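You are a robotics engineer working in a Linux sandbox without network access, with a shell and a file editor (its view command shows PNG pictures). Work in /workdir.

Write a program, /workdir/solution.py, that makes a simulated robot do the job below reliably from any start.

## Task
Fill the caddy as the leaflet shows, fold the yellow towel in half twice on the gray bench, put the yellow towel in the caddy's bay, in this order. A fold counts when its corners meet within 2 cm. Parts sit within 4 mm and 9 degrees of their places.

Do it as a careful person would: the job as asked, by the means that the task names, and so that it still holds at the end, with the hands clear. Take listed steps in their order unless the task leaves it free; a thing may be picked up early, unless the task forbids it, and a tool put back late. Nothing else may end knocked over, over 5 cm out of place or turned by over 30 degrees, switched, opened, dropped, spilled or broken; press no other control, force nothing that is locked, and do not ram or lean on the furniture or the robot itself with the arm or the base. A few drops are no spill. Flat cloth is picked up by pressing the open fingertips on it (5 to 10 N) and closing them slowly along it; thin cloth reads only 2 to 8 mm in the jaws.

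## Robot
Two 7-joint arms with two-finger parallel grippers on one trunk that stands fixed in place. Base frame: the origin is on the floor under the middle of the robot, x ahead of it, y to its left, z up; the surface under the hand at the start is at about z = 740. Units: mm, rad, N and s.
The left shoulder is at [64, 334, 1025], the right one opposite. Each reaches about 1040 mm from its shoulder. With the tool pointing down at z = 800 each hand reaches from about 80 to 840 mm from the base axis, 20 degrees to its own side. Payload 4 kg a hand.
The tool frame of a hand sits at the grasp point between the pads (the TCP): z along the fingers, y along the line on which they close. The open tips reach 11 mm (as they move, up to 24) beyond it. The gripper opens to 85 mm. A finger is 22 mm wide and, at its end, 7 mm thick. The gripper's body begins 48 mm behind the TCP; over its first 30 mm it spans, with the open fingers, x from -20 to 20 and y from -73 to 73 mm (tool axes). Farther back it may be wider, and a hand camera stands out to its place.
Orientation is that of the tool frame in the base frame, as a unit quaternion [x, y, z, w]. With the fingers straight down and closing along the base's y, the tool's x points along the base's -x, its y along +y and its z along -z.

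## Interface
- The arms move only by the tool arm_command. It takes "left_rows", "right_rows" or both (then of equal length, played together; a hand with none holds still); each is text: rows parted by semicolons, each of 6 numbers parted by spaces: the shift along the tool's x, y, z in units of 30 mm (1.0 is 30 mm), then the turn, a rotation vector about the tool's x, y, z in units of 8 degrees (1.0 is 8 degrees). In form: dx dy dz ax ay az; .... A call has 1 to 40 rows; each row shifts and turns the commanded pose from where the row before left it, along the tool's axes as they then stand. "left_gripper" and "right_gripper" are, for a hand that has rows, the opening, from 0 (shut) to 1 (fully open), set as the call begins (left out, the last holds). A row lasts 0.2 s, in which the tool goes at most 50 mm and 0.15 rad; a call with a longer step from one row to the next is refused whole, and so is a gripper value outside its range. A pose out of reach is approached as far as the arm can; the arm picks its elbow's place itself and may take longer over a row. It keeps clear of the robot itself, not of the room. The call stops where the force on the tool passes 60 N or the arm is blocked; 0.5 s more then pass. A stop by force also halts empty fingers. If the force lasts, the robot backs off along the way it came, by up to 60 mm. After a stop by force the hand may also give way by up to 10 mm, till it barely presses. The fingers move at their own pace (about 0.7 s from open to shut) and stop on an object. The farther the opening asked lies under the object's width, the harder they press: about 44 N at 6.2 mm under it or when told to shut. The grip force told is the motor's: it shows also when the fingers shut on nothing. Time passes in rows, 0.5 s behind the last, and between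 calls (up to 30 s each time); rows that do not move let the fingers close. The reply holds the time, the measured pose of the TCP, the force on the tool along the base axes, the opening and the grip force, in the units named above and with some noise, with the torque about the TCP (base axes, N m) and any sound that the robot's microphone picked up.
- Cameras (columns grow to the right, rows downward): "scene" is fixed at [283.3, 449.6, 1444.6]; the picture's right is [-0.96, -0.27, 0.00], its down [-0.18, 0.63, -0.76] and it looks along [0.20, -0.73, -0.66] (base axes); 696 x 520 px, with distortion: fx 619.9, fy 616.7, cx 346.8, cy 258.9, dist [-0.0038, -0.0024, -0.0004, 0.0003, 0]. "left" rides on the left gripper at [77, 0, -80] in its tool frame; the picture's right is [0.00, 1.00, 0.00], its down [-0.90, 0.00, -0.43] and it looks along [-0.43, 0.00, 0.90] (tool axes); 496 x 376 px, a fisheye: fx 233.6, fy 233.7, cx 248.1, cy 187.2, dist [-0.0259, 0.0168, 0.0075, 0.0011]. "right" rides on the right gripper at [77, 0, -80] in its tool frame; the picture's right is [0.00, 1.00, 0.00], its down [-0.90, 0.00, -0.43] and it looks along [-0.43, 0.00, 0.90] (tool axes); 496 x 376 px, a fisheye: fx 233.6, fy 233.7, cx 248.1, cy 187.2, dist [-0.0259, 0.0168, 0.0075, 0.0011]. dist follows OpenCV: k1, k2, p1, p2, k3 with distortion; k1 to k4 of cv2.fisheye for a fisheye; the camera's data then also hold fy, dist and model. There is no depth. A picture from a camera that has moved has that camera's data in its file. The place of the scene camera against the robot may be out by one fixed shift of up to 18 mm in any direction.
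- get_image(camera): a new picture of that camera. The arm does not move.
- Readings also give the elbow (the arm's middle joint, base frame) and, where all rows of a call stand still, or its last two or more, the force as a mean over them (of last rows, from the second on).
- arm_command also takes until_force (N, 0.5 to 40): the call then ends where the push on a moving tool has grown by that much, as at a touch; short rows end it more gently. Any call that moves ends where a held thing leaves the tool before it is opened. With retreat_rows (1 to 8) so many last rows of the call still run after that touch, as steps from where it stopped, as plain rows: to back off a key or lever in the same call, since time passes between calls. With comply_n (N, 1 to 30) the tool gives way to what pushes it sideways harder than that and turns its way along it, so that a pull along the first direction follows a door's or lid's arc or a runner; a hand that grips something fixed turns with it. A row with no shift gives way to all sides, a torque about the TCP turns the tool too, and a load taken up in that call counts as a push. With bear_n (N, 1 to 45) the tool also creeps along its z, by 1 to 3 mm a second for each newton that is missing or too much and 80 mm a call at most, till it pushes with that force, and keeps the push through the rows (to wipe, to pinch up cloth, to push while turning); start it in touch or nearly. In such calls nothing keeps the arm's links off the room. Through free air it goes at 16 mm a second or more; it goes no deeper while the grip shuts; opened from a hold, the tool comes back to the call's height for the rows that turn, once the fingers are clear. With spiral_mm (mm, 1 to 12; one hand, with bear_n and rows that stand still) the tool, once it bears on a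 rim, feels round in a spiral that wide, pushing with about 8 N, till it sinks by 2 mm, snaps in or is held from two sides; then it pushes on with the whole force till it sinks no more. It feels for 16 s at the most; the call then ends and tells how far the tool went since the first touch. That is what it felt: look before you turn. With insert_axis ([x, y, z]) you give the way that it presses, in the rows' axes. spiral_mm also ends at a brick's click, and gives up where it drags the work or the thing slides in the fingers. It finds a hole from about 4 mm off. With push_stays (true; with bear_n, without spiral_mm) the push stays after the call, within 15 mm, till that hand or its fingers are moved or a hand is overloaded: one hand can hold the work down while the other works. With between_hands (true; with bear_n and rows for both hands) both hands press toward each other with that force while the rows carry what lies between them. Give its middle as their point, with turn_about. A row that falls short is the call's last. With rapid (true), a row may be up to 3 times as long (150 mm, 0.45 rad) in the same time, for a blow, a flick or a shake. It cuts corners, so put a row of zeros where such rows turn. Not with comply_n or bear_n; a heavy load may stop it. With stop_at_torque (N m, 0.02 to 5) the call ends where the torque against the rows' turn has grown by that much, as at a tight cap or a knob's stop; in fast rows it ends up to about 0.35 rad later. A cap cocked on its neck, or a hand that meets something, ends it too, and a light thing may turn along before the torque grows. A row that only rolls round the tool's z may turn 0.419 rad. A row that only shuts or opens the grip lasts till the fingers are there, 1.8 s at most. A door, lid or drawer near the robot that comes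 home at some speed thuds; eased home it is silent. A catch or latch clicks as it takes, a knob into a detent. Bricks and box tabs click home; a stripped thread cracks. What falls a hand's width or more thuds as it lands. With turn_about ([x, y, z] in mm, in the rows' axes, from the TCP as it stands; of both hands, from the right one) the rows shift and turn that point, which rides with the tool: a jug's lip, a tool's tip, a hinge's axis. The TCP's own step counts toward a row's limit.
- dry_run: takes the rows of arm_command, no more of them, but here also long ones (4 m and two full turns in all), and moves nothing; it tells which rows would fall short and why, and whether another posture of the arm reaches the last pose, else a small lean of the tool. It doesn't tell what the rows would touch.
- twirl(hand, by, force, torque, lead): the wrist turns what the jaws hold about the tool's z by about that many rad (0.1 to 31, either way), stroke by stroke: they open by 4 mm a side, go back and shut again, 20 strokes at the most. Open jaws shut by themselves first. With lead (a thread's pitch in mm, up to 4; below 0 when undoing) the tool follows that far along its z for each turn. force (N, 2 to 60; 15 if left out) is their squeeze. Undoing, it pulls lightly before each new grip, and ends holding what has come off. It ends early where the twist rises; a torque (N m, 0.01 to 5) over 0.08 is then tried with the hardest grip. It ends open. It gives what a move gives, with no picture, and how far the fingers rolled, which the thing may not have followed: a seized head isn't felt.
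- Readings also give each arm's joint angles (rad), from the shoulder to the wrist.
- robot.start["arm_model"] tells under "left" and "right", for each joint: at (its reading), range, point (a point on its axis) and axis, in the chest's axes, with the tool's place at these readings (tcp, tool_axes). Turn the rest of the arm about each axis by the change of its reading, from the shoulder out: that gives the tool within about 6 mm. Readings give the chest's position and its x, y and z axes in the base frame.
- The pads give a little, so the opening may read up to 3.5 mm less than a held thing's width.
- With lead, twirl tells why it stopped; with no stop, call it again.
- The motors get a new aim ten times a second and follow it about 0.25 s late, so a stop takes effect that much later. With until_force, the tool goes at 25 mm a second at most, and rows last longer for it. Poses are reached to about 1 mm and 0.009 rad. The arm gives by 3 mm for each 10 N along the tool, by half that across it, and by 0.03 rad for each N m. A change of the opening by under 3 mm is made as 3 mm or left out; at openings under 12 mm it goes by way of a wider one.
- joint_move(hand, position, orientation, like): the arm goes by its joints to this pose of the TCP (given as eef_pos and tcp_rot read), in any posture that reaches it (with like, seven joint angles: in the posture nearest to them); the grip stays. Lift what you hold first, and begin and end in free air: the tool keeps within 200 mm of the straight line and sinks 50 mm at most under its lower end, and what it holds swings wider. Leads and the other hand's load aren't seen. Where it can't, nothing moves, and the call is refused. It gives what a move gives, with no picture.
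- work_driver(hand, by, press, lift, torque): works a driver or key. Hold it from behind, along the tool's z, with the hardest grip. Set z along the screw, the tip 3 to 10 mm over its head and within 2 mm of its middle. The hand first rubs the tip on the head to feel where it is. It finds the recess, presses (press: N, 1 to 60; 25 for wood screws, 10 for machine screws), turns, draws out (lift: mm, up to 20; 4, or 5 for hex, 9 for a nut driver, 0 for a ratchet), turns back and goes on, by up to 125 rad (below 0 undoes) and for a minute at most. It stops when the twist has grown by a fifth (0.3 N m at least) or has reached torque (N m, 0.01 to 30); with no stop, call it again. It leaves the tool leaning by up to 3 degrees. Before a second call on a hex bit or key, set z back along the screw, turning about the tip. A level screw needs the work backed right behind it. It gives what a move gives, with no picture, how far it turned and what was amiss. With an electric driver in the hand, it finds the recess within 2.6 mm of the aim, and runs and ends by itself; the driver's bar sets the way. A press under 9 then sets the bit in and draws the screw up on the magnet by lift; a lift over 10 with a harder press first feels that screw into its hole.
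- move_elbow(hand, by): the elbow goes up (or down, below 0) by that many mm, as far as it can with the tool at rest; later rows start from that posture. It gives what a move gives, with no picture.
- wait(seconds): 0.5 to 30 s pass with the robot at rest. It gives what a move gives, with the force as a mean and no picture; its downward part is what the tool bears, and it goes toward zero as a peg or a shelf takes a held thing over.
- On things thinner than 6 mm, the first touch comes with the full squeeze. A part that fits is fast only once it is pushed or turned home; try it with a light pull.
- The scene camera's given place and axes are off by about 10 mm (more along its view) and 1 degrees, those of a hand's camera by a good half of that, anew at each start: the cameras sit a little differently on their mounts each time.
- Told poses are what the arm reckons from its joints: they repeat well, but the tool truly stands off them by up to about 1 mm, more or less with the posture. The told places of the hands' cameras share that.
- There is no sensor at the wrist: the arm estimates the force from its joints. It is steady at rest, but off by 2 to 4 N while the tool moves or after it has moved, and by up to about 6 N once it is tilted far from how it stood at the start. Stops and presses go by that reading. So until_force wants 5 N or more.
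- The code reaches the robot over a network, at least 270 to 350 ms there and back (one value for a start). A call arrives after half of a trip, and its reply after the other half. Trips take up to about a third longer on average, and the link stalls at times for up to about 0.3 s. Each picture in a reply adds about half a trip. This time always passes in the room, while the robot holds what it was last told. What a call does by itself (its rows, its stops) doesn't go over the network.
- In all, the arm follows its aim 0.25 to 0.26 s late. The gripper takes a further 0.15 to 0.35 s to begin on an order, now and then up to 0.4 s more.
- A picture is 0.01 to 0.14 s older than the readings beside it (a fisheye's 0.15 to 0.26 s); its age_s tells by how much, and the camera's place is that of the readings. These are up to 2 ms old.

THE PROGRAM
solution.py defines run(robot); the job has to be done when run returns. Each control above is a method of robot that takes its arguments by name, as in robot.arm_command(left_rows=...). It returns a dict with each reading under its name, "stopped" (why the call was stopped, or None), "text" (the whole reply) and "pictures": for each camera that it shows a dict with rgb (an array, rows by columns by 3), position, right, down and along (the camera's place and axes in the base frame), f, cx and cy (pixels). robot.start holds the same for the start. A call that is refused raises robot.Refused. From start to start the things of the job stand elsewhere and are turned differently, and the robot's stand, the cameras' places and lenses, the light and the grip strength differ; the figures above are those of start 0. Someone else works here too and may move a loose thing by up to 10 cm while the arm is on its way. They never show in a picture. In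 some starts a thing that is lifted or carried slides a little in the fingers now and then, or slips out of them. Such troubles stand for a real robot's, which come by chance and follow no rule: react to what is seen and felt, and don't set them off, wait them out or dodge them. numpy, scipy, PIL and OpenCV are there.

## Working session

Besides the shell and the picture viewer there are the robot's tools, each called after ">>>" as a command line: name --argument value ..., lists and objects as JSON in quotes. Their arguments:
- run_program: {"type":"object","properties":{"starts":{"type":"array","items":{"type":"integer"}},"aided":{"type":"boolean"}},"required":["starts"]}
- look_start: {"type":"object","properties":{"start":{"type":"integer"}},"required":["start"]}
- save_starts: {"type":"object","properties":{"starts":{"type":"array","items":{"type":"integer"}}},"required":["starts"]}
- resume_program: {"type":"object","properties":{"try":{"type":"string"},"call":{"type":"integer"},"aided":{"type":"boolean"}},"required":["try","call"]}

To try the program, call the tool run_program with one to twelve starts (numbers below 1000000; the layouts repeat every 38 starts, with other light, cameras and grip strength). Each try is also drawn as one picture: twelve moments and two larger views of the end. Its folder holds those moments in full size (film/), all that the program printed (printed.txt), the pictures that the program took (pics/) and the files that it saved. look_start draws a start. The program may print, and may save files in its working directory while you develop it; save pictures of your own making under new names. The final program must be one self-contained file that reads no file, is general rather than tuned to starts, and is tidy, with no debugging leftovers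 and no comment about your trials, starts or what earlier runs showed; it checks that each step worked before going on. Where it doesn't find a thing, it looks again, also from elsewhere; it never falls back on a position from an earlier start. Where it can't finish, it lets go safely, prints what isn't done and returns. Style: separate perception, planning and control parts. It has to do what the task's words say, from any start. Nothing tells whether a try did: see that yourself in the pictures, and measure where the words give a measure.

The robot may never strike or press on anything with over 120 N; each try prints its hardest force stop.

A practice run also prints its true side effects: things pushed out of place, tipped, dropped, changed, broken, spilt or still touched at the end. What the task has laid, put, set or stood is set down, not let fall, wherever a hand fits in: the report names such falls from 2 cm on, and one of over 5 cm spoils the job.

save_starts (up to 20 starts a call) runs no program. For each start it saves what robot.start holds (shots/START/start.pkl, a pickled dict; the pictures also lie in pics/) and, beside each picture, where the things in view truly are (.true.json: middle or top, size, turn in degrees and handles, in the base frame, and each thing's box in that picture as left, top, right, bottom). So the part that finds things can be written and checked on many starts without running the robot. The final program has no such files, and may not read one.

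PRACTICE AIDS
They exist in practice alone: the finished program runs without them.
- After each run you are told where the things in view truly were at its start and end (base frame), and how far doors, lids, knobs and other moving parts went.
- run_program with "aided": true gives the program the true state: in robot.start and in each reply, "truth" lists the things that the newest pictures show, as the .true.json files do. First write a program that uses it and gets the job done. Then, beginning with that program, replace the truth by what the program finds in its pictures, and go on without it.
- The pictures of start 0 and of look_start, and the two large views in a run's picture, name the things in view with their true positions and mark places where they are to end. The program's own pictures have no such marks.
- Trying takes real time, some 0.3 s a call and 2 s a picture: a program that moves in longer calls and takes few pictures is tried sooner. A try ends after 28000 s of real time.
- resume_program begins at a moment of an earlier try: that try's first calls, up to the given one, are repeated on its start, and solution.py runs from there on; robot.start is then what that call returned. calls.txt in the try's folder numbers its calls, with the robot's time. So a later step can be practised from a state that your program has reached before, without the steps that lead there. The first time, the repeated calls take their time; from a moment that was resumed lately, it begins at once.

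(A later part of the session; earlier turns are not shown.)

View /workdir/tmp/m.png

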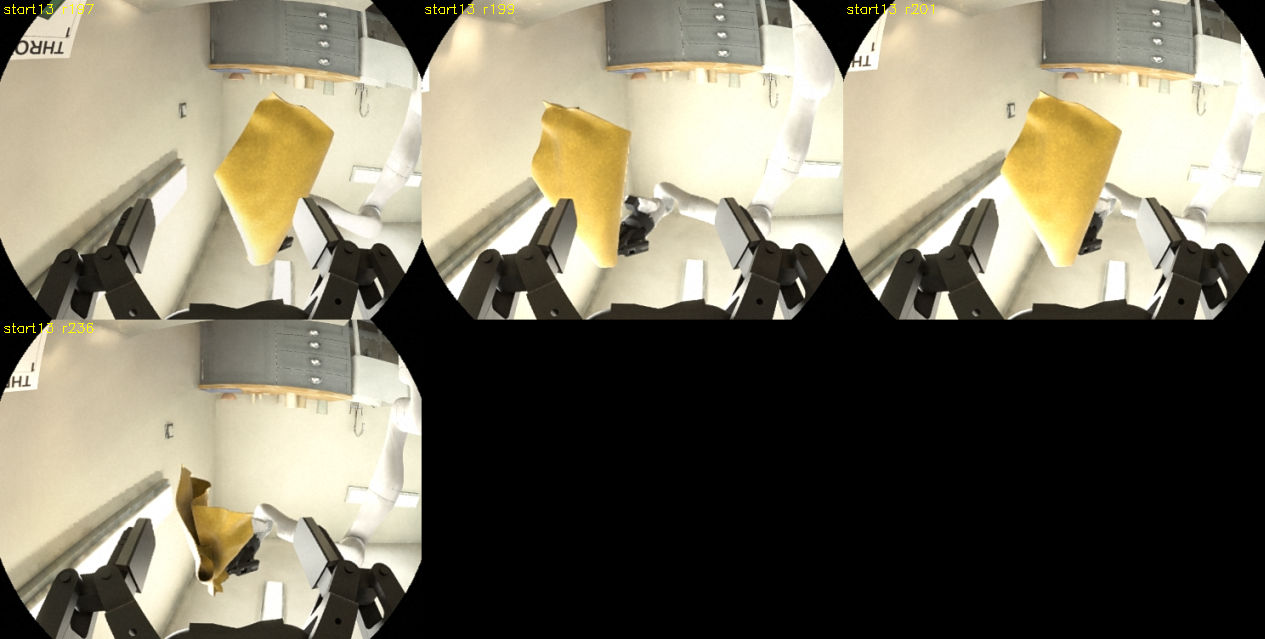

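```bash
cd /workdir && ls src exp tmp runs | head -150 && wc -l src/*
```

```text
exp:
_fh.py
_par.py
_th.py
_tw.py
data1.py
fill.py
full.py
prof.py
steps.py
t1.py
t10.py
t11.py
t2.py
t3.py
t4.py
t5.py
t6.py
t7.py
t8.py
t9.py
tr.py
tw.py

runs:
003_start0
004_start0
004_start11
004_start7
005_start0
005_start11
005_start7
006_start0
006_start11
006_start7
007_start0
007_start11
007_start7
008_start0
008_start11
008_start14
008_start7
009_start7
010_start7
011_start0
011_start13
011_start18
011_start2
011_start21
011_start26
011_start29
011_start30
011_start31
011_start4
011_start8
011_start9
012_start29
013_start29
014_start11
015_start0
015_start11
015_start26
015_start9
016_start0
016_start9
017_start0
017_start11
017_start26
017_start9
018_start7
019_start7
020_start7
021_start7
022_start7
023_start7
024_start7
025_start7
026_start7
027_start7
028_start7
029_start7
030_start7
031_start7
032_start7
033_start7
034_start7
035_start13
035_start21
035_start30
035_start7
036_start13
036_start21
036_start30
036_start7
037_start20
037_start21
037_start7
037_start8
038_start20
038_start21
038_start7
038_start8
039_start8
040_start8
041_start8
042_start7
043_start8
044_start7
045_start13
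045_start26
045_start3
045_start9

src:
00_head.py
10_geom.py
15_models.py
20_view.py
22_furniture.py
24_parts.py
26_scene.py
28_towel.py
30_kin.py
32_room.py
34_grips.py
36_cloth.py
40_arm.py
42_survey.py
44_pack.py
46_fold.py
50_job.py
90_dev.py

tmp:
a.png
a.py
a1.py
a2.py
a3.py
b.png
col.py
cs.py
e1.py
ed.py
geo.py
grip.py
h2.txt
h3.txt
h4.txt
hem.py
    11 src/00_head.py
   106 src/10_geom.py
   141 src/15_models.py
   179 src/20_view.py
   235 src/22_furniture.py
   293 src/24_parts.py
   188 src/26_scene.py
   152 src/28_towel.py
   106 src/30_kin.py
    98 src/32_room.py
   182 src/34_grips.py
   188 src/36_cloth.py
   159 src/40_arm.py
   124 src/42_survey.py
   179 src/44_pack.py
   292 src/46_fold.py
    33 src/50_job.py
    39 src/90_dev.py
  2705 total
```

```bash
cd /workdir && cat src/46_fold.py
```

```text
# ============================================================================
# Control: folding the towel and stowing it
# ============================================================================

class Folder:
    """Opens the towel out, folds it and lays it in the bay; each step is chosen from a new look at it."""

    def __init__(self, rig, scene):
        self.rig, self.scene = rig, scene
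        self.arms = self.left, self.right = rig.left, rig.right
        self.place = scene.caddy.apply(vec(40, 230, 0))  # where the towel is expected
        self.folds = 0
        self.openings = 0  # how often it has been opened out
        self.layings = 0   # how often it has been laid anew since then

    @property
    def site(self):
        return Site(self.scene)

    def fold_and_stow(self):
        troubles = 0
        for _ in range(40):
            try:
                if troubles > 1:
                    troubles = 0
                    self.fetch()
                elif self.advance():
                    return
                troubles = 0
            except Trouble as trouble:
                print(f"towel: {trouble}")
                troubles += 1
                self.let_go()
        raise Trouble("the towel could not be folded and laid in the bay")

    def advance(self):
        """Look at the towel and take the step that it calls for; True once it lies folded in the bay."""
        self.rest(self.left)
        if self.folds == 2:
            watch_caddy(self.right, self.scene)
        outline = self.look(self.place, (400, 330, 270)[self.folds], (3, 5, 10)[self.folds])
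        panel = outline.panel(10)
        if self.folds == 2 and lies_in_bay(outline, self.scene.caddy):
            return True
        while self.folds and not self.is_neat(panel, self.folds):
            self.folds -= 1
        if caddy_gaps(outline.border, self.scene.caddy).min() < 0:
            self.fetch()
        elif self.folds == 2:
            self.stow(panel)
        elif self.folds == 1:
            self.fold_strip(panel)
        elif self.is_neat(panel, 0):
            self.fold_sheet(panel)
        elif outline.area > 0.68 * np.prod(TOWEL) and self.layings < 4:
            self.lay_anew(panel)
        else:
            self.open_out(outline)
        return False

    def is_neat(self, panel, folds):
        return misfit(panel, folds) < 1 + 0.1 * max(self.openings - 2, 0)

    def clear_caddy(self):
        """Take the towel away if it lies on the caddy or close by it."""
        if caddy_gaps(self.look(self.place, 380, 15).border, self.scene.caddy).min() < 20:
            self.fetch()

    # ---- the steps

    def fetch(self):
        """Take the towel from wherever it lies and draw it out on the site."""
        arm, site = self.right, self.site
        self.rest(self.left)
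        self.folds = 0
        outline = self.look(self.place, 380, 15)
        self.lift_heap(arm, outline, heap_tip(outline, self.scene))
        self.lay({arm: Hold(facing=70)}, trailing(site.at(75, 220), site.at(330, 60)), 40)
        self.place = site.at(200, 140)

    def open_out(self, outline):
        """Get two opposite corners in hand, then two neighbouring ones, and lay the towel flat by these."""
        site = self.site
        self.place, self.layings = site.at(200, 170), 0
        self.openings += 1
        holds = self.pair(min(self.take_opposite_corners(outline) + 60, 372) / 2, -90)
        self.convey(holds, [Station(site.at(100, 170, 310))] + laying(site.at(290, 200), 0, 200, 0))
        self.release([self.right], 40)
        triangle = self.look(site.at(130, 200), 270, 3, whole=False)
        edge, half = pair_pinch(self.fingertips(self.left), triangle.farthest_along(165))
        self.pinch({self.right: Hold(14 - half, 90)}, edge.moved(9, lean=2), 28)
        self.lay_flat(self.pair(half - 7), edge, TOWEL[1] - 14)

    def take_opposite_corners(self, outline):
        """Hang the towel from one hand and catch its lowest corner with the other, by turns; tells the last length."""
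        tip, top = heap_tip(outline, self.scene), self.site.overhead
        holder = self.left if tip[1] > self.site.at(0, 170)[1] else self.right
        self.rest(self.rig.other(holder))
        self.lift_heap(holder, outline, tip)
        self.convey({holder: level_hold(holder.side)}, [Station(top)], 40)
        length = self.catch_lowest(self.rig.other(holder))
        for _ in range(2):
            holder = self.hand_over(holder, length)
            length = self.catch_lowest(self.rig.other(holder))
            if length > 0.63 * np.hypot(*TOWEL):
                middle = top - length / 2 * UP
                self.convey({arm: level_hold(arm.side, length / 2 - 10) for arm in self.arms},
                            wheeling(middle, at_height(middle, 1120), (90 * SIDES[holder.side], 0)), 40)
                return length
        raise Trouble("no two opposite corners were found")

    def lift_heap(self, arm, outline, tip):
        station, hold = tip_pinch(outline, tip, 22, 20)
        self.pinch({arm: hold}, station, 32)
        self.convey({arm: hold}, [station.moved(up=380)], 40)

    def catch_lowest(self, arm):
        """Grip the lowest tip of the towel that hangs from the other hand; tells how far below that hand it was."""
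        hold, top = level_hold(arm.side), self.rig.other(arm).pose.apply(FINGERTIPS)
        ahead, aside = heading(hold.facing + 180), heading(hold.facing + 90)
        for _ in range(2):
            views = []
            for offset in (85, -85, 0):
                station = Station(top - 170 * ahead + offset * aside - 255 * UP)
                arm.go(hold.pose(arm.reach, station), Relief(self.scene), FULL_OPENING)
                views.append(arm.look())
            tip = hanging_tip(views, top, 19)
            if tip is None or tip[2] > top[2] - 200:
                break
            before, there = (hold.pose(arm.reach, Station(tip + depth * ahead)) for depth in (-65, 18))
            arm.move(before, there, step=30)
            arm.set_opening(0)
            self.squeeze([arm])
            if self.has_cloth(arm):
                return distance(top, arm.pose.apply(FINGERTIPS))
            arm.move(before, opening=FULL_OPENING)
        raise Trouble("its lowest corner could not be caught")

    def hand_over(self, holder, length):
        """Bring the lower hand to the top, and let the towel hang from it alone; tells that hand."""
        sign, top, half = SIDES[holder.side], self.site.overhead, min(length / 2 - 10, 150)
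        self.convey({arm: level_hold(arm.side, half) for arm in self.arms},
                    wheeling(top - length / 2 * UP, top + rot_x(-58 * sign) @ vec(0, sign * half, 0),
                             (90 * sign, -58 * sign)), 40)
        holder.set_opening(FULL_OPENING)
        holder.move(holder.aim.backed(55), settle=0)
        return self.rig.other(holder)

    def pair(self, half, right_facing=90):
        return {self.left: Hold(half, 90), self.right: Hold(-half, right_facing)}

    def lay_anew(self, panel):
        """Take a spread towel by the ends of its best side, hang it and lay it flat."""
        def cost(option):
            flaw, station, holds, _ = option
            poses = [holds[arm.side].pose(arm.reach, station) for arm in self.arms]
            return flaw + 1.5 * max(np.degrees(np.arccos(-pose.R[2, 2])) for pose in poses)

        _, station, holds, length = min(hem_pinches(panel), key=cost)
        holds = {arm: holds[arm.side] for arm in self.arms}
        self.layings += 1
        self.pinch(holds, station, 28)
        self.lay_flat(holds, station, length - 18)

    def lay_flat(self, holds, start, length):
        """Lay the towel, which hangs so long from the hands, in the near right corner of the site."""
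        end = self.site.at(40 + length, 22 + holds[self.left].aside)
        self.place = end - length / 2 * heading(0)
        self.lay_down(holds, start, laying(end, 0, length, 0), 28)

    def fold_sheet(self, panel):
        """Lift the towel by the middles of two sides, so that it hangs double, and lay it along the site."""
        start, half = pair_pinch(*panel.flanks)
        holds = {self.left: Hold(half - 13, 90), self.right: Hold(13 - half, 90)}
        self.pinch(holds, start, 50)
        end, direction, length = self.site.at(228, 68), -62, panel.lengths.mean() / 2 - 19
        self.folds, self.place = 1, end - length / 2 * heading(direction)
        self.lay_down(holds, start, laying(end, direction, length), 16)

    def fold_strip(self, panel):
        """Do the same with the halved towel, whose crease lies on the right."""
        start, half = pair_pinch(*panel.flanks)
        holds = {self.left: Hold(half - 16, 90), self.right: Hold(9 - half, -90, -8)}
        self.pinch(holds, start, 70, 10)
        end, length = self.site.at(205, 115), panel.lengths.mean() / 2 - 30
        self.folds, self.place = 2, end - length / 2 * heading(0)
        self.lay_down(holds, start, laying(end, 0, length), 16)

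    def stow(self, panel):
        """Pinch all layers at the last crease and draw the towel into the bay."""
        holds, half = {self.right: Hold(0, 90)}, panel.lengths.mean() / 2
        start = Station(panel.middle, panel.direction).moved(half + 4 - FULL_OPENING / 2)
        self.pinch(holds, start, FULL_OPENING, 10, -40)
        self.place = self.scene.caddy.apply(BAY_MIDDLE)
        self.convey(holds, stowing(start.moved(-40), self.scene.caddy, half - 62), 13)
        self.release([self.right], FULL_OPENING)

    # ---- looking and handling

    def look(self, point, height, thickness, whole=True):
        """The towel's outline, seen from over a point and, if need be, from elsewhere too."""
        arm, views = self.right, []
        elsewhere = [self.site.at(200, 200), self.scene.caddy.p, self.site.at(100, 0), self.site.at(300, 100)]
        for _ in range(6):
            arm.go(overlook(arm.reach, at_height(point, BENCH_Z + height)), Relief(self.scene), FULL_OPENING)
            views.append(arm.look())
            outline = find_towel(views, self.scene, thickness)
            if outline is None and elsewhere:
                point, height = elsewhere.pop(0), 400
            elif outline is not None and whole and len(outline.cut) and len(views) < 4:
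                point = (outline.cut.mean(axis=0) + outline.middle) / 2
            elif outline is not None:
                self.place = outline.middle
                return outline
        raise Trouble("the towel was not found")

    def rest(self, arm):
        pose = rest_pose(arm.reach, self.site, arm.side)
        if not arm.is_at(pose):
            arm.go(pose, Relief(self.scene))

    @staticmethod
    def fingertips(arm):
        return at_height(arm.pose.apply(FINGERTIPS), BENCH_Z)

    @staticmethod
    def has_cloth(arm):
        return 0.3 < arm.width < 16

    def pinch(self, holds, station, opening, force=7, sweep=0.0):
        """Press the open fingertips on the cloth and close them along it, moving ahead by `sweep` meanwhile."""
        poses = {arm: hold.pose(arm.reach, station.moved(up=8), opening, 0.05) for arm, hold in holds.items()}
        for arm in sorted(holds, key=lambda arm: arm is self.left):
            arm.go(holds[arm].pose(arm.reach, station.moved(up=100), opening), Relief(self.scene), opening)
        self.rig.move({arm: [pose.shifted(45 * UP)] for arm, pose in poses.items()}, 30, settle=0)
        self.rig.move({arm: [pose] for arm, pose in poses.items()}, until_force=force + 3)
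        self.rig.play({arm: [arm.aim] * 6 for arm in holds}, settle=0, bear_n=force)
        rows = round(opening / 4.4) if sweep else 1
        self.rig.play({arm: between(arm.aim, arm.aim.shifted(sweep * heading(station.direction)), rows)
                       for arm in holds}, 0, bear_n=force)
        self.squeeze(list(holds))
        if not all(self.has_cloth(arm) for arm in holds):
            self.release([arm for arm in self.arms if arm in holds or self.has_cloth(arm)], opening)
            raise Trouble("the fingers did not catch it")

    def squeeze(self, arms):
        """Ease and shut the fingers again where the cloth has yielded and left them without force."""
        for _ in range(2):
            slack = {arm: [arm.aim] for arm in arms if arm.grip_force < 10}
            for opening in (4.5, 0) if slack else ():
                self.rig.play(slack, opening, 0)

    def convey(self, holds, stations, step=28.0, settle=1):
        """Take held cloth through stations."""
        paths = {arm: [hold.pose(arm.reach, station) for station in stations] for arm, hold in holds.items()}
        stopped = self.rig.move(paths, step, settle=settle)
        if stopped or not all(arm.is_at(path[-1]) for arm, path in paths.items()):
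            raise Trouble(f"the hands did not get it to its place: {stopped or 'out of reach'}")
        if not all(self.has_cloth(arm) for arm in holds):
            raise Trouble("it slipped from the fingers")

    def lay(self, holds, stations, opening):
        self.convey(holds, stations)
        self.release(list(holds), opening)

    def lay_down(self, holds, start, stations, opening):
        """Lift the cloth clear of the bench, let it hang still over the first of the stations, and lay it."""
        raised = stations[0].moved(up=20)
        self.convey(holds, turning(start, raised), 35, 5)
        self.lay(holds, stations, opening)

    def release(self, arms, opening):
        """Open the fingers, draw them out of the cloth and rise."""
        self.rig.play({arm: [arm.aim] for arm in arms}, opening, 0)
        paths = {}
        for arm in arms:
            clear = arm.pose.backed(35).apply(FINGERTIPS)
            paths[arm] = [leaned(arm.reach, point, arm.pose.R, FINGERTIPS) for point in (clear, clear + 60 * UP)]
        self.rig.move(paths, 15, settle=0)

    def let_go(self):
        """Open the fingers and withdraw, after laying on the site whatever hangs from them."""
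        holder = next(filter(self.has_cloth, self.arms), None)
        for arm in self.arms:
            if arm is not holder:
                self.release([arm], 60)
                self.rest(arm)
        if holder:
            self.place = self.site.at(170, 150)
            height = np.clip(holder.pose.p[2] - BENCH_Z, 150, 330)
            self.lay({holder: Hold(facing=45)}, [Station(self.site.at(110, 170, height)),
                                                 Station(self.site.at(260, 130, 25))], 60)
```

```bash
cd /workdir && cat src/36_cloth.py src/28_towel.py
```

```text
# ============================================================================
# Planning: handling the towel
# ============================================================================

FINGERTIPS = vec(0, 0, fingertip_reach(0))
# After no, one and two folds: how much a side may be too long, a flank and an end too short, a side bent, a corner blunt.
TOLERANCES = ((9, 11, 22, 20, 30), (9, 14, 25, 14, 16), (12, 25, 25, 16, 18))
RUN_UP = 105.0  # hanging cloth first grazes the bench this far, so that its hem trails and does not tuck under


class Site:
    """The free part of the bench left of the caddy; places on it count from its near right corner."""

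    def __init__(self, scene):
        front, _, _, left = scene.bench
        x, y = CADDY_HALF
        caddy = scene.caddy.apply(box_corners(-x, x, -y, y, 0, 0))[:, 1].max()
        self.corner = vec(max(front, 280), max(caddy + 45, min(-60, left - 490)), BENCH_Z)

    def at(self, ahead, aside, height=0.0):
        return self.corner + (ahead, aside, height)

    @property
    def overhead(self):
        """Where a hand holds the towel up so that it hangs clear of everything."""
        return vec(520, self.corner[1] + 120, 1395)


@dataclass(frozen=True)
class Station:
    """A point on the way of held cloth, and the way it faces there."""
    point: np.ndarray
    direction: float = 0.0
    lean: float = 0.0  # how far the fingers lean that way
    bank: float = 0.0  # how steeply the line from the right hand to the left one rises

    def moved(self, ahead=0.0, up=0.0, lean=None):
        point = self.point + ahead * heading(self.direction) + up * UP
        return Station(point, self.direction, self.lean if lean is None else lean)


@dataclass(frozen=True)
class Hold:
    """How a hand stands to a station: how far to its left, with its camera on which side, and leaning toward that."""
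    aside: float = 0.0
    facing: float = 0.0
    splay: float = 0.0

    def pose(self, reach, station, opening=0.0, slack=0.14):
        R = rot_z(station.direction) @ rot_y(-station.lean) @ hand_down(self.facing, self.splay)
        point = station.point + rot_z(station.direction) @ rot_x(station.bank) @ vec(0, self.aside, 0)
        return leaned(reach, point, R, fingertip_reach(opening) * UP, slack)


def leaned(reach, point, R, offset, slack=0.14):
    """A tool pose that has its point `offset` at a point, with axes R or tilted as little as the arm needs."""
    angles = np.radians(np.arange(-60, 61, 3))
    tilts = np.array(list(itertools.product(angles, angles)))
    closing = unit(at_height(R[:, 1], 0))
    axes = Rotation.from_rotvec(tilts @ [np.cross(closing, UP), closing]).as_matrix() @ R
    places = point - axes @ offset
    lack = np.maximum(slack - reach.slack(*reach.joints(places, axes)), 0)
    best = (np.hypot(tilts[:, 0], 1.4 * tilts[:, 1]) + 20 * lack).argmin()
    return Pose(places[best], axes[best])


def overlook(reach, camera):
    """A pose of the right hand from which its camera looks down from a place."""
    return leaned(reach, camera, hand_down(80, 10), CAMERA_AT, 0.2)


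def rest_pose(reach, site, side):
    """Where a hand waits while the other works on the site."""
    station = Station(site.at(120, 500, 250), 60) if side == "left" else Station(site.at(100, -230, 300), -20)
    return Hold().pose(reach, station)


def level_hold(side, half=0.0):
    """The hold of a hand that reaches in from its own side with level fingers, its camera underneath."""
    return Hold(SIDES[side] * half, 105 * SIDES[side], -85)


def tip_pinch(outline, tip, inset, facing):
    """The station and hold that pinch a tip of the cloth, with the camera about on the side `facing`."""
    inward = outline.inward(tip)
    return Station(tip + inset * heading(inward), inward), Hold(facing=90 if wrap(facing - inward) > 0 else -90)


def pair_pinch(left, right):
    """The station between two points, facing across the line through them, and half their distance."""
    return Station((left + right) / 2, wrap(bearing(left - right) - 90)), distance(left, right) / 2


def hem_pinches(panel):
    """The ways to take a spread towel by its near, right or far side.

    Tells for each the side's flaw, the station and holds for its ends, and the towel's length from it.
    """
    for a, b in ((1, 2), (2, 3), (3, 0)):
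        inward = -1 if b == 0 else 1
        edge, half = pair_pinch(*panel.tips[[a, b][::inward]])
        misses = np.abs(np.subtract(TOWEL, 2 * half + 3))
        flaw = misses.min() + panel.strays[a] + panel.blunts[[a, b]].sum() / 3 + abs(edge.direction) / 30
        facing = -90 if edge.direction > 30 else 90
        holds = {side: Hold(sign * (half - 12), facing) for side, sign in SIDES.items()}
        yield flaw, edge.moved(9 * inward, lean=2 * inward), holds, TOWEL[misses.argmax()]


def caddy_gaps(points, caddy):
    """How far points lie outside the caddy; below 0 inside it."""
    local = np.abs(caddy.local(points)[:, :2]) - CADDY_HALF
    return np.where(local.max(axis=1) > 0, np.linalg.norm(np.maximum(local, 0), axis=1), local.max(axis=1))


def lies_in_bay(outline, caddy):
    x, y, _ = caddy.local(outline.border).T
    inside = x.min() > INSERT_END - 8 and x.max() < CADDY_HALF[0] + 2 and np.abs(y).max() < CADDY_HALF[1] + 2
    return inside and 0.19 < outline.area / np.prod(TOWEL) < 0.3


def heap_tip(outline, scene):
    """A point that sticks out of a heap, away from the caddy's walls and the bench's edge, and toward the right arm."""
    room = np.minimum(np.abs(caddy_gaps(outline.border, scene.caddy)), outline.border[:, 0] - scene.bench[0] + 35)
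    out = outline.border - outline.middle
    score = np.linalg.norm(out, axis=1) + 0.3 * out @ heading(200) + 4 * np.minimum(room, 50)
    return outline.border[score.argmax()]


def trailing(start, end):
    """Stations that hang cloth from one hand over a point, then draw it out along the bench toward another."""
    direction = bearing(end - start)
    last = Station(end, direction).moved(up=15)
    return [Station(start, direction).moved(up=450), last.moved(-25, 10), last]


def wheeling(start, end, banks):
    """Stations that wheel two hands round each other, while their middle goes from one point to another."""
    count = int(abs(banks[1] - banks[0]) / 20) + 2
    return [Station(point, bank=bank) for point, bank in zip(np.linspace(start, end, count), np.linspace(*banks, count))][1:]


def laying(end, direction, length, lean=-30):
    """Stations that lay hanging cloth of a length flat on the bench, drawing it up to a point."""
    last = Station(end, direction, lean).moved(up=12)
    return [last.moved(-length - RUN_UP, length, lean / 3), last.moved(-length, length - 38, lean / 3),
            last.moved(-length / 2, length / 2 - 25, 2 * lean / 3), last.moved(-25, 3), last]


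def turning(start, end):
    """Stations that lift cloth at one station and turn it, at the height of another, on its way there."""
    turn = wrap(end.direction - start.direction)
    shares = np.linspace(0, 1, int(abs(turn) / 30) + 2)[:-1]
    first = at_height(start.point, end.point[2])
    return [start.moved(up=40, lean=0),
            *(Station(first + (end.point - first) * s, start.direction + turn * s) for s in shares), end]


def stowing(start, caddy, lead):
    """Stations that turn the folded towel on the bench and draw it over the caddy's left wall into the bay.

    The fingers hold it `lead` ahead of its middle.
    """
    def in_caddy(x, y, z, direction):
        return Station(caddy.apply(vec(x, y, z)), caddy.yaw + direction)

    entry = in_caddy(25, 225, 12, -72)
    turn = wrap(entry.direction - start.direction)
    first, last = (station.moved(-lead - 30).point for station in (start, entry))
    swing = [Station(at_height(first + (last - first) * s, entry.point[2]), start.direction + turn * s ** 1.5)
             .moved(lead + 30) for s in np.linspace(0, 1, 6)]
    x = BAY_MIDDLE[0]
    return swing + [in_caddy(x - 20, 195, 50, -76), in_caddy(x, 125, 55, -86), in_caddy(x, 60, 50, -90),
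                    in_caddy(x, 30, 35, -90), in_caddy(x, -lead, 16, -90)]


def misfit(panel, folds):
    """How far a panel is from the towel folded so many times, either way round; up to 1 it is neat.

    A side that is too long shows layers that do not meet; one that is a little short may only be puffed up.
    """
    longer, shorter, narrower, stray, blunt = TOLERANCES[folds]
    misfits = []
    for length, width in np.divide((TOWEL, TOWEL[::-1]), FOLDED[folds]):
        excess = np.r_[panel.lengths - length, panel.widths - width]
        misfits.append(max(excess.max() / longer, -excess[:2].min() / shorter, -excess[2:].min() / narrower))
    return max(min(misfits), panel.strays.max() / stray, panel.blunts.max() / blunt)


# ============================================================================
# Perception: the towel
# ============================================================================

class Outline:
    """The towel's border as seen from above, as points round it."""

    def __init__(self, border, cut):
        self.border = border
        self.cut = cut  # the points at which it runs out of sight
        moments = cv2.moments(np.float32(border[:, :2]))
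        self.area = moments["m00"]
        self.middle = vec(moments["m10"] / self.area, moments["m01"] / self.area, BENCH_Z)

    def farthest_from(self, point):
        return self.border[np.linalg.norm(self.border - point, axis=1).argmax()]

    def farthest_along(self, direction):
        return self.border[(self.border @ heading(direction)).argmax()]

    def inward(self, point):
        """The direction into the cloth from a point on the border."""
        index = np.linalg.norm(self.border - point, axis=1).argmin()
        around = np.roll(self.border, 25 - index, axis=0)[:51]
        chord = around[-12:].mean(axis=0) - around[:12].mean(axis=0)
        return bearing(chord) + 90

    def side(self, frame, half):
        """The straight line, as a point and its outward normal, along the side at x = half[0] of a frame."""
        x, y, _ = frame.local(self.border).T
        on_side = (x > 0) & (np.abs(y) < half[1] - 16)
        slope, offset = least_squares(lambda line: np.polyval(line, y[on_side]) - x[on_side], [0, half[0]],
                                      loss="soft_l1").x
        return frame.apply(vec(offset, 0, 0)), frame.R @ unit(vec(1, -slope, 0))

    def panel(self, direction):
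        """The four-sided figure that fits the border, facing about in a direction."""
        centre, size, turn = cv2.minAreaRect(np.float32(self.border[:, :2]))
        first = round(wrap(direction - turn) / 90)
        sides = [self.side(Pose([*centre, BENCH_Z], rot_z(turn + 90 * k)), np.roll(size, k) / 2)
                 for k in range(first, first + 4)]
        corners = [np.linalg.solve([n, m, UP], [n @ p, m @ q, BENCH_Z])
                   for (p, n), (q, m) in zip(sides, sides[1:] + sides[:1])]
        beyond = np.array([(self.border - p) @ n for p, n in sides[1:] + sides[:1]])
        strays = np.where(beyond == beyond.max(axis=0), np.abs(beyond), 0).max(axis=1)
        tips = self.border[np.linalg.norm(self.border - np.array(corners)[:, None], axis=2).argmin(axis=1)]
        return Panel(np.array(corners), tips, strays)


@dataclass
class Panel:
    """Cloth that lies as a rectangle, more or less."""
    corners: np.ndarray  # far left, near left, near right, far right
    tips: np.ndarray     # the points of the border that are nearest to them
    strays: np.ndarray   # how far the border leaves the side that follows each corner

    @property
    def blunts(self):
        """How far the cloth falls short of each corner."""
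        return np.linalg.norm(self.tips - self.corners, axis=1)

    @property
    def middle(self):
        return self.corners.mean(axis=0)

    @property
    def flanks(self):
        """The middles of its left and right sides."""
        return self.corners[:2].mean(axis=0), self.corners[2:].mean(axis=0)

    @property
    def direction(self):
        return bearing(self.corners[0] - self.corners[1] + self.corners[3] - self.corners[2])

    @property
    def lengths(self):
        """The lengths of its left and right sides."""
        return vec(distance(*self.corners[:2]), distance(*self.corners[2:]))

    @property
    def widths(self):
        """The lengths of its far and near sides."""
        return vec(distance(*self.corners[::3]), distance(*self.corners[1:3]))


def is_yellow(view, depth):
    """Mask of the pixels that are at least so deep a yellow, in glare or in shade."""
    red, blue, _ = cv2.split(view.tone)
    return (blue < -depth) & (red > -0.16) & (red < 0.44)


def is_towel(view, scene):
    """1 on the pixels that show the towel, -1 on the others."""
    others = scene.lookalikes(view, "bamboo") | view.cover(scene.part_shapes(), 3)
    return np.where(is_yellow(view, 0.22) & ~others, 1.0, -1.0)


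def snapped(contour, yellowness):
    """The cells (column, row) of a contour, each moved across it to where the yellow begins."""
    along = unit(np.roll(contour, -4, axis=0) - np.roll(contour, 4, axis=0))
    inward, offsets = along[:, ::-1] * (1, -1), np.arange(-3, 3.1, 0.5)
    profiles = sample(yellowness, contour[:, None] + inward[:, None] * offsets[:, None])
    slope = np.gradient(cv2.GaussianBlur(profiles, (5, 5), 1.2), axis=1)
    return contour + inward * peak_offsets(slope, offsets, slope.argmax(axis=1))[0][:, None]


def find_towel(views, scene, height):
    """The outline of the towel, taken to lie this high over the bench, or None."""
    x0, _, y0, y1 = scene.bench
    grid, level = Grid(x0 - 5, x0 + 620, y0 + 350, y1 + 5, 1.5), BENCH_Z + height
    cloth = np.uint8(grid.blend(views, [is_towel(view, scene) for view in views], level) > 0)
    cloth = cv2.morphologyEx(cv2.morphologyEx(cloth, cv2.MORPH_OPEN, disc(1)), cv2.MORPH_CLOSE, disc(3))
    contours = cv2.findContours(cloth, cv2.RETR_EXTERNAL, cv2.CHAIN_APPROX_NONE)[0]
    contour = max(contours, key=cv2.contourArea, default=None)
    if contour is None or cv2.contourArea(contour) * grid.step ** 2 < 4000:
        return None
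    contour = contour[:, 0]
    cells = snapped(contour, grid.blend(views, [view.rgb @ vec(0.5, 0.5, -1.1) for view in views], level))
    border = np.c_[grid.origin + grid.step * cells[:, ::-1], np.full(len(cells), BENCH_Z)]
    unseen = np.uint8(grid.blend(views, [1.0] * len(views), level) < 0.5)
    return Outline(border, border[cv2.dilate(unseen, disc(3))[contour[:, 1], contour[:, 0]] > 0])


def silhouette(view):
    """Mask of the towel against the room; its thin tips may be only a little yellower than the wall."""
    sure = np.uint8(is_yellow(view, 0.27))
    near, around = (cv2.dilate(sure, disc(radius)) > 0 for radius in (14, 30))
    wall = np.median(view.tone[around & ~near, 1]) if sure.any() else 0.0
    return cv2.dilate(np.uint8(near & is_yellow(view, np.clip(0.09 - wall, 0.08, 0.27))), disc(1)) > 0


def hanging_tip(views, top, bite):
    """The point `bite` over the lowest tip of the towel that hangs from a point, or None.

    The towel is what is left of the space there after each view has carved away what it shows empty.
    """
    points = top + np.moveaxis(np.mgrid[-128:129:4, -128:129:4, -440:-130:3], 0, -1)
    votes = 0
    for view in views:
        vote = np.float32(np.where(silhouette(view), 1, -3) * view.clear)
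        votes = votes + view.sample(vote, points.reshape(len(points), -1, 3))
    labels, count = ndimage.label(votes.reshape(points.shape[:3]) > 1.5, np.ones((3, 3, 3)))
    if count == 0:
        return None
    towel = points[labels == 1 + np.bincount(labels.flat)[1:].argmax()]
    tip = towel[towel[:, 2].argmin()]
    for rise in np.linspace(0, bite, 4)[1:]:
        around = towel[(np.abs(towel[:, 2] - towel[:, 2].min() - rise) < 3) & (np.linalg.norm(towel - tip, axis=1) < 30)]
        tip = around.mean(axis=0) if len(around) else tip
    return tip if len(towel) > 500 else None
```

```bash
cd /workdir && cat src/40_arm.py src/42_survey.py src/50_job.py src/90_dev.py
```

```text
# ============================================================================
# Control: the arms
# ============================================================================

class Trouble(Exception):
    """A step did not work out; the text says which and how."""


class Arm:
    """One arm, its gripper and its camera."""

    def __init__(self, rig, side):
        self.rig, self.side = rig, side
        start = rig.robot.start
        self.reach = Reach(start["arm_model"][side], np.array(start["chest position"], float))
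        self.mount = np.zeros(6)
        self.aim = self.pose  # the pose that the motors were last sent to

    def _read(self, name):
        return self.rig.reading[f"{self.side}_{name}"]

    @property
    def pose(self):
        return Pose(self._read("eef_pos"), Rotation.from_quat(self._read("tcp_rot")).as_matrix())

    @property
    def joints(self):
        return np.array(self._read("joint angles"), float)

    @property
    def force(self):
        return np.array(self._read("wrist_force"), float)

    @property
    def width(self):
        return float(self._read("width"))

    @property
    def grip_force(self):
        return float(self._read("finger_force"))

    def holds(self):
        return self.width > 1 and self.grip_force > 5

    def look(self):
        picture = self.rig.robot.get_image(camera=self.side)["pictures"][self.side]
        return View(picture, self.mount, self.pose, self.width)

    def move(self, *goals, **options):
        """Go through the poses in straight lines; tells why the motion stopped, or None."""
        return self.rig.move({self: goals}, **options)

    def shift(self, shift, **options):
        return self.move(self.aim.shifted(shift), **options)

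    def hold_still(self, rows=1, opening=None, **options):
        return self.rig.play({self: [self.aim] * rows}, opening, 0, **options)

    def set_opening(self, opening):
        self.hold_still(1, opening)

    def go(self, goal, relief, opening=None, load=None):
        """Go to a pose over everything in the relief, with the points of a load in the tool frame."""
        self.raise_elbow()
        for by_joints in (False, True):
            if by_joints:
                self.move(next(overhead_poses(self.reach, self.pose), self.pose), opening=opening)
                self.regroup(next(overhead_poses(self.reach, goal), goal), goal)
            path = route(self.reach, relief, self.aim, goal, self.joints, max(self.width, opening or 0), load,
                         -1.0 if by_joints else -0.03)
            if path:
                self.run(path, opening)
            if self.is_at(goal):
                return
        raise Trouble(f"the {self.side} arm cannot get to a pose")

    def raise_elbow(self):
        shoulder_angle = self.reach.posture([self.pose])[0][0, 1]
        sag = self.reach.shoulder[2] + self.reach.upper * np.cos(shoulder_angle) - self._read("elbow")[2]
        if sag > 30:
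            self.rig.note(self.rig.robot.move_elbow(hand=self.side, by=float(sag)))

    def run(self, path, opening=None):
        stopped = self.rig.play({self: path}, opening)
        if stopped:
            raise Trouble(f"the {self.side} arm was stopped on its way: {stopped}")

    def look_at(self, point, camera, relief, facing=None):
        """A view of a point from about a place, or None if the arm can't get one."""
        pose = vantage(self.reach, relief, point, camera, self.joints, facing)
        if pose is None:
            return None
        self.go(pose, relief)
        return self.look()

    def is_at(self, goal, slack=9.0):
        turn = Rotation.from_matrix(self.pose.R.T @ goal.R).magnitude()
        return distance(self.pose.p, goal.p) < slack and turn < 0.06

    def regroup(self, goal, onward=None):
        """Go to a pose by the joints, ending in a posture that is untwisted there or at an onward pose."""
        onward = onward or goal
        like = self.reach.follow(between(onward, goal, 12), self.reach.posture([onward])[0][0])[1]
        try:
            self.rig.note(self.rig.robot.joint_move(
                hand=self.side, position=goal.p.tolist(), like=like.tolist(),
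                orientation=Rotation.from_matrix(goal.R).as_quat().tolist()))
        except self.rig.robot.Refused as refusal:
            raise Trouble(f"the {self.side} arm cannot reach a pose: {refusal}")


def row_text(start, end):
    step = start.inverse() @ end
    return " ".join(f"{x:.5f}" for x in (*step.p / 30, *Rotation.from_matrix(step.R).as_rotvec(degrees=True) / 8))


class Rig:
    """The link to the robot: turns paths into rows and keeps the newest reading."""

    def __init__(self, robot):
        self.robot, self.reading = robot, robot.start
        self.left, self.right = Arm(self, "left"), Arm(self, "right")

    def other(self, arm):
        return self.left if arm is self.right else self.right

    def note(self, reading):
        """Take in a reading. An aim that its arm has not reached is given up; a near one is nudged toward it."""
        self.reading = reading
        for arm in (self.left, self.right):
            near = arm.is_at(arm.aim, 3.0)
            arm.aim = between(arm.aim, arm.pose, 4)[0] if near else arm.pose

    def play(self, paths, opening=None, settle=1, **options):
        """Run dense paths of equal length, one pose a row; tells why the motion stopped, or None."""
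        paths = {arm: path + path[-1:] * settle for arm, path in paths.items()}
        for first in range(0, len(next(iter(paths.values()))), 40):
            for arm, path in paths.items():
                poses = [path[first - 1] if first else arm.aim] + path[first:first + 40]
                options[f"{arm.side}_rows"] = ";".join(row_text(a, b) for a, b in zip(poses, poses[1:]))
                arm.aim = poses[-1]
                if opening is not None:
                    options[f"{arm.side}_gripper"] = float(np.clip(opening / FULL_OPENING, 0, 1))
            self.note(self.robot.arm_command(**options))
            if self.reading["stopped"]:
                return self.reading["stopped"]
        return None

    def move(self, goals, step=45.0, opening=None, settle=1, **options):
        """Take one or both hands through their poses, in step with each other."""
        paths, poses = {arm: [] for arm in goals}, {arm: arm.aim for arm in goals}
        for stage in zip(*goals.values()):
            count = max(rows_needed(poses[arm], goal, step) for arm, goal in zip(goals, stage))
            for arm, goal in zip(goals, stage):
                paths[arm] += between(poses[arm], goal, count)
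                poses[arm] = goal
        return self.play(paths, opening, settle, **options)


# ============================================================================
# Control: looking round
# ============================================================================

PARKED = {"left": Pose([400, 330, 1090], hand_down(-20)), "right": Pose([400, -560, 1090], hand_down(10))}
SURVEY = ((380, -650, 0), (660, -650, 15), (660, -350, 25), (380, -350, 0))
SECOND_SURVEY = ((640, -150, 30), (300, -150, 10), (300, -500, 10), (560, -480, 20))


def sweep(arm, stations):
    """Views from high over the bench, before anything is known about it."""
    views = []
    for x, y, lean in stations:
        R = hand_down(10, lean)
        goal = Pose(vec(x, y, 1130) - R @ CAMERA_AT, R)
        arm.run(arm.reach.way(arm.aim, [goal], arm.joints)[0])
        if not arm.is_at(goal):
            arm.regroup(goal)
        views.append(arm.look())
    return views


def rise_and_park(arm):
    goals = [arm.pose.at_height(max(arm.pose.p[2], SAFE_Z)), PARKED[arm.side]]
    arm.run(arm.reach.way(arm.aim, goals, arm.joints)[0])
    if not arm.is_at(goals[-1]):
        arm.regroup(goals[-1])


def survey(rig):
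    """Find the furniture; tells the scene and the views of it."""
    arm, views = rig.right, []
    rise_and_park(rig.left)
    for stations in (SURVEY, SECOND_SURVEY):
        views += sweep(arm, stations)
        caddy = find_caddy(views)
        furniture = caddy and (find_board(views, caddy), find_leaflet(views, caddy))
        if furniture and all(furniture):
            break
    else:
        raise Trouble("the caddy, the drying board or the leaflet was not found")
    return Scene(find_bench(views), caddy, *furniture), views


def find_parts(arm, scene, views):
    """Calibrate the camera on the caddy's insert, and find the parts in the survey's views or in new ones."""
    calibrate_camera(arm, scene, views)
    scene.bench = find_bench(views)
    scene.board = find_board(views, scene.caddy) or scene.board
    scene.leaflet = find_leaflet(views, scene.caddy) or scene.leaflet
    scene.check_stands(views)
    for part in KIT:
        if part not in scene.parts and not scene.seek(part, views):
            comb_bench(arm, scene, part, views)


def calibrate_camera(arm, scene, far):
    """Find how the camera sits on its mount, and with it the caddy's exact place."""
    insert = scene.caddy.apply(vec(-95, 0, 20))
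    relief = Relief(scene, extra=KIT[-1].shapes(scene.stand(KIT[-1])))
    for turn in (0, 15):
        near = []
        for facing, aside, height in ((0, 130, 290), (-80, 0, 175), (0, -50, 185), (80, 0, 175)):
            point = insert + vec(0, aside, 0)
            camera = point + height * (UP + 0.25 * heading(facing + turn))
            near.append(arm.look_at(point, camera, relief, facing + turn))
        fit = calibrate([view for view in near if view], far, scene.caddy, KIT, arm.mount)
        if fit is not None:
            arm.mount, scene.caddy = fit
            return
    raise Trouble(f"the {arm.side} camera could not be set by the caddy's insert")


def comb_bench(arm, scene, part, views=None):
    """Look over the bench place by place till a part is found."""
    x0, _, y0, _ = scene.bench
    views = [] if views is None else views
    for dx, dy in ((40, 450), (40, 220), (250, 220), (440, 220), (440, 470), (250, 450), (250, 700), (40, 700), (250, 930)):
        point = vec(x0 + dx, y0 + dy, BENCH_Z)
        view = arm.look_at(point, point + 330 * UP, Relief(scene))
        if view is not None:
            views.append(view)
            if scene.seek(part, views[-6:]) and inspect(arm, scene, part, scene.parts[part].pose.apply(part.middle)):
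                return
    raise Trouble(f"the {part.name} was not found")


def inspect(arm, scene, part, point, radius=60.0):
    """Look for a part round a point from three sides."""
    point, relief = at_height(point, BENCH_Z + 15), Relief(scene)
    height = 220 + 0.5 * radius
    offsets = [0.4 * height * heading(angle) + height * UP for angle in (180, -60, 60)]
    views = [arm.look_at(point, point + offset, relief) for offset in offsets]
    views = [view for view in views if view]
    if len(views) < 2 or not scene.seek(part, views, point, radius):
        return False
    scene.parts[part].inspected = True
    return True


def view_caddy(arm, scene, aside, height, load=None):
    middle = scene.caddy.p
    pose = vantage(arm.reach, Relief(scene), middle, middle + vec(0, aside, height), arm.joints)
    if pose is None:
        raise Trouble("the caddy cannot be seen")
    arm.go(pose, Relief(scene), load=load)
    return arm.look()


def find_caddy_again(arm, scene, load=None):
    """Look for the caddy from high up, with the points of a load in the tool frame."""
    views = [view_caddy(arm, scene, aside, 380, load) for aside in (-70, 70)]
    guess = find_caddy(views)
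    if guess is None or not any(scene.confirm_caddy(view, [] if load is None else [view.tool.apply(load)], guess)
                                for view in views):
        raise Trouble("the caddy was not found again")


def watch_caddy(arm, scene):
    """Make sure of the caddy's place."""
    if not scene.confirm_caddy(view_caddy(arm, scene, 0, 300)):
        find_caddy_again(arm, scene)


# ============================================================================
# The job
# ============================================================================

def run(robot):
    rig = Rig(robot)
    undone = ["filling the caddy", "folding the towel and laying it in the bay"]
    try:
        scene, views = survey(rig)
        folder = Folder(rig, scene)
        folder.clear_caddy()
        find_parts(rig.right, scene, views)
        Packer(rig.right, scene).fill()
        undone.pop(0)
        folder.fold_and_stow()
        undone.pop(0)
    except (Trouble, robot.Refused) as trouble:
        print(f"Not done: {' and '.join(undone)} ({trouble}).")
    withdraw(rig)
    if not undone:
        print("Done: the caddy is filled and the folded towel lies in its bay.")


def withdraw(rig):
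    """Leave both hands empty and clear of everything."""
    for arm in (rig.left, rig.right):
        try:
            if arm.holds():
                arm.move(arm.pose.at_height(BENCH_Z), until_force=8)
                arm.set_opening(min(arm.width + 16, FULL_OPENING))
            rise_and_park(arm)
        except (Trouble, rig.robot.Refused) as trouble:
            print(f"The {arm.side} arm is not parked: {trouble}.")
import builtins, os, time, pickle, json
np.set_printoptions(precision=1, suppress=True, linewidth=170)
_log = open('log.txt', 'w')
def log(*a): builtins.print(*a, file=_log, flush=True)
try: START = int(os.getcwd().split('start')[-1])
except ValueError: START = -1
class Spy:
    """wraps the robot: logs calls, keeps truth"""
    def __init__(s, robot):
        s.r = robot; s.start = robot.start; s.Refused = robot.Refused; s.t0 = time.time(); s.n = 0
        s.truth = {}; s.rec = []; s.trace = []; s.last = robot.start; s.note(robot.start)
    def note(s, r):
        for t in r.get('truth') or []: s.truth[t['name']] = t
    def __getattr__(s, name):
        f = getattr(s.r, name)
        def g(**kw):
            r = f(**kw); s.n += 1; s.note(r)
            if name == 'get_image':
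                log(f"#{s.n} img {kw['camera']}")
                s.rec.append(dict(n=s.n, camera=kw['camera'], truth=r.get('truth'), reading={k: v for k, v in s.last.items() if k not in ('pictures', 'text', 'truth', 'arm_model')}))
                pickle.dump(s.rec, open('rec.pkl', 'wb'))
            elif name != 'dry_run':
                s.last = r
                if 'yellow towel' in s.truth: s.trace.append(dict(n=s.n, t=r['time'], C=np.array(s.truth['yellow towel']['own_corners'], float), **{h: (np.array(r[h + '_eef_pos']), np.array(r[h + '_tcp_rot']), r[h + '_width']) for h in ('left', 'right')})); pickle.dump(s.trace, open('trace.pkl', 'wb'))
                hs = [h for h in ('left', 'right') if h + '_rows' in kw or kw.get('hand') == h]
                opts = {k: (round(v, 2) if isinstance(v, float) else v) for k, v in kw.items() if 'rows' not in k and k not in ('position', 'orientation', 'like', 'hand')}
                if 'out of reach' in r['text'] or 'fell short' in r['text']: log('!! SHORT', [l[:160] for l in r['text'].split('\n') if 'reach' in l or 'short' in l][:1])
                extra = [l for l in r['text'].split('\n') if l and l.split(':')[0] not in r and not l.startswith('truth')]
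                log(f"  #{s.n} {name[:5]} t{r['time']} r{time.time()-s.t0:.0f}", *[f"{h[0]}{np.array(r[h+'_eef_pos'])} F{np.array(r[h+'_wrist_force'])} w{r[h+'_width']}/{r[h+'_finger_force']:.0f} q{np.array(r[h+'_joint angles'])[2:]}" for h in hs], opts or '', (r['stopped'] or '')[:75], *extra)
            return r
        return g
    def at(s, name):
        t = s.truth[name]; return np.array(t.get('centre', t.get('top')), float)
def for_cam(c, R): return Pose(np.array(c, float) - R @ CAMERA_AT, R)
def wrapm(cls, name, after):
    f = getattr(cls, name)
    def g(self, *a, **k):
        r = f(self, *a, **k); after(self, r, *a, **k); return r
    setattr(cls, name, g)
```

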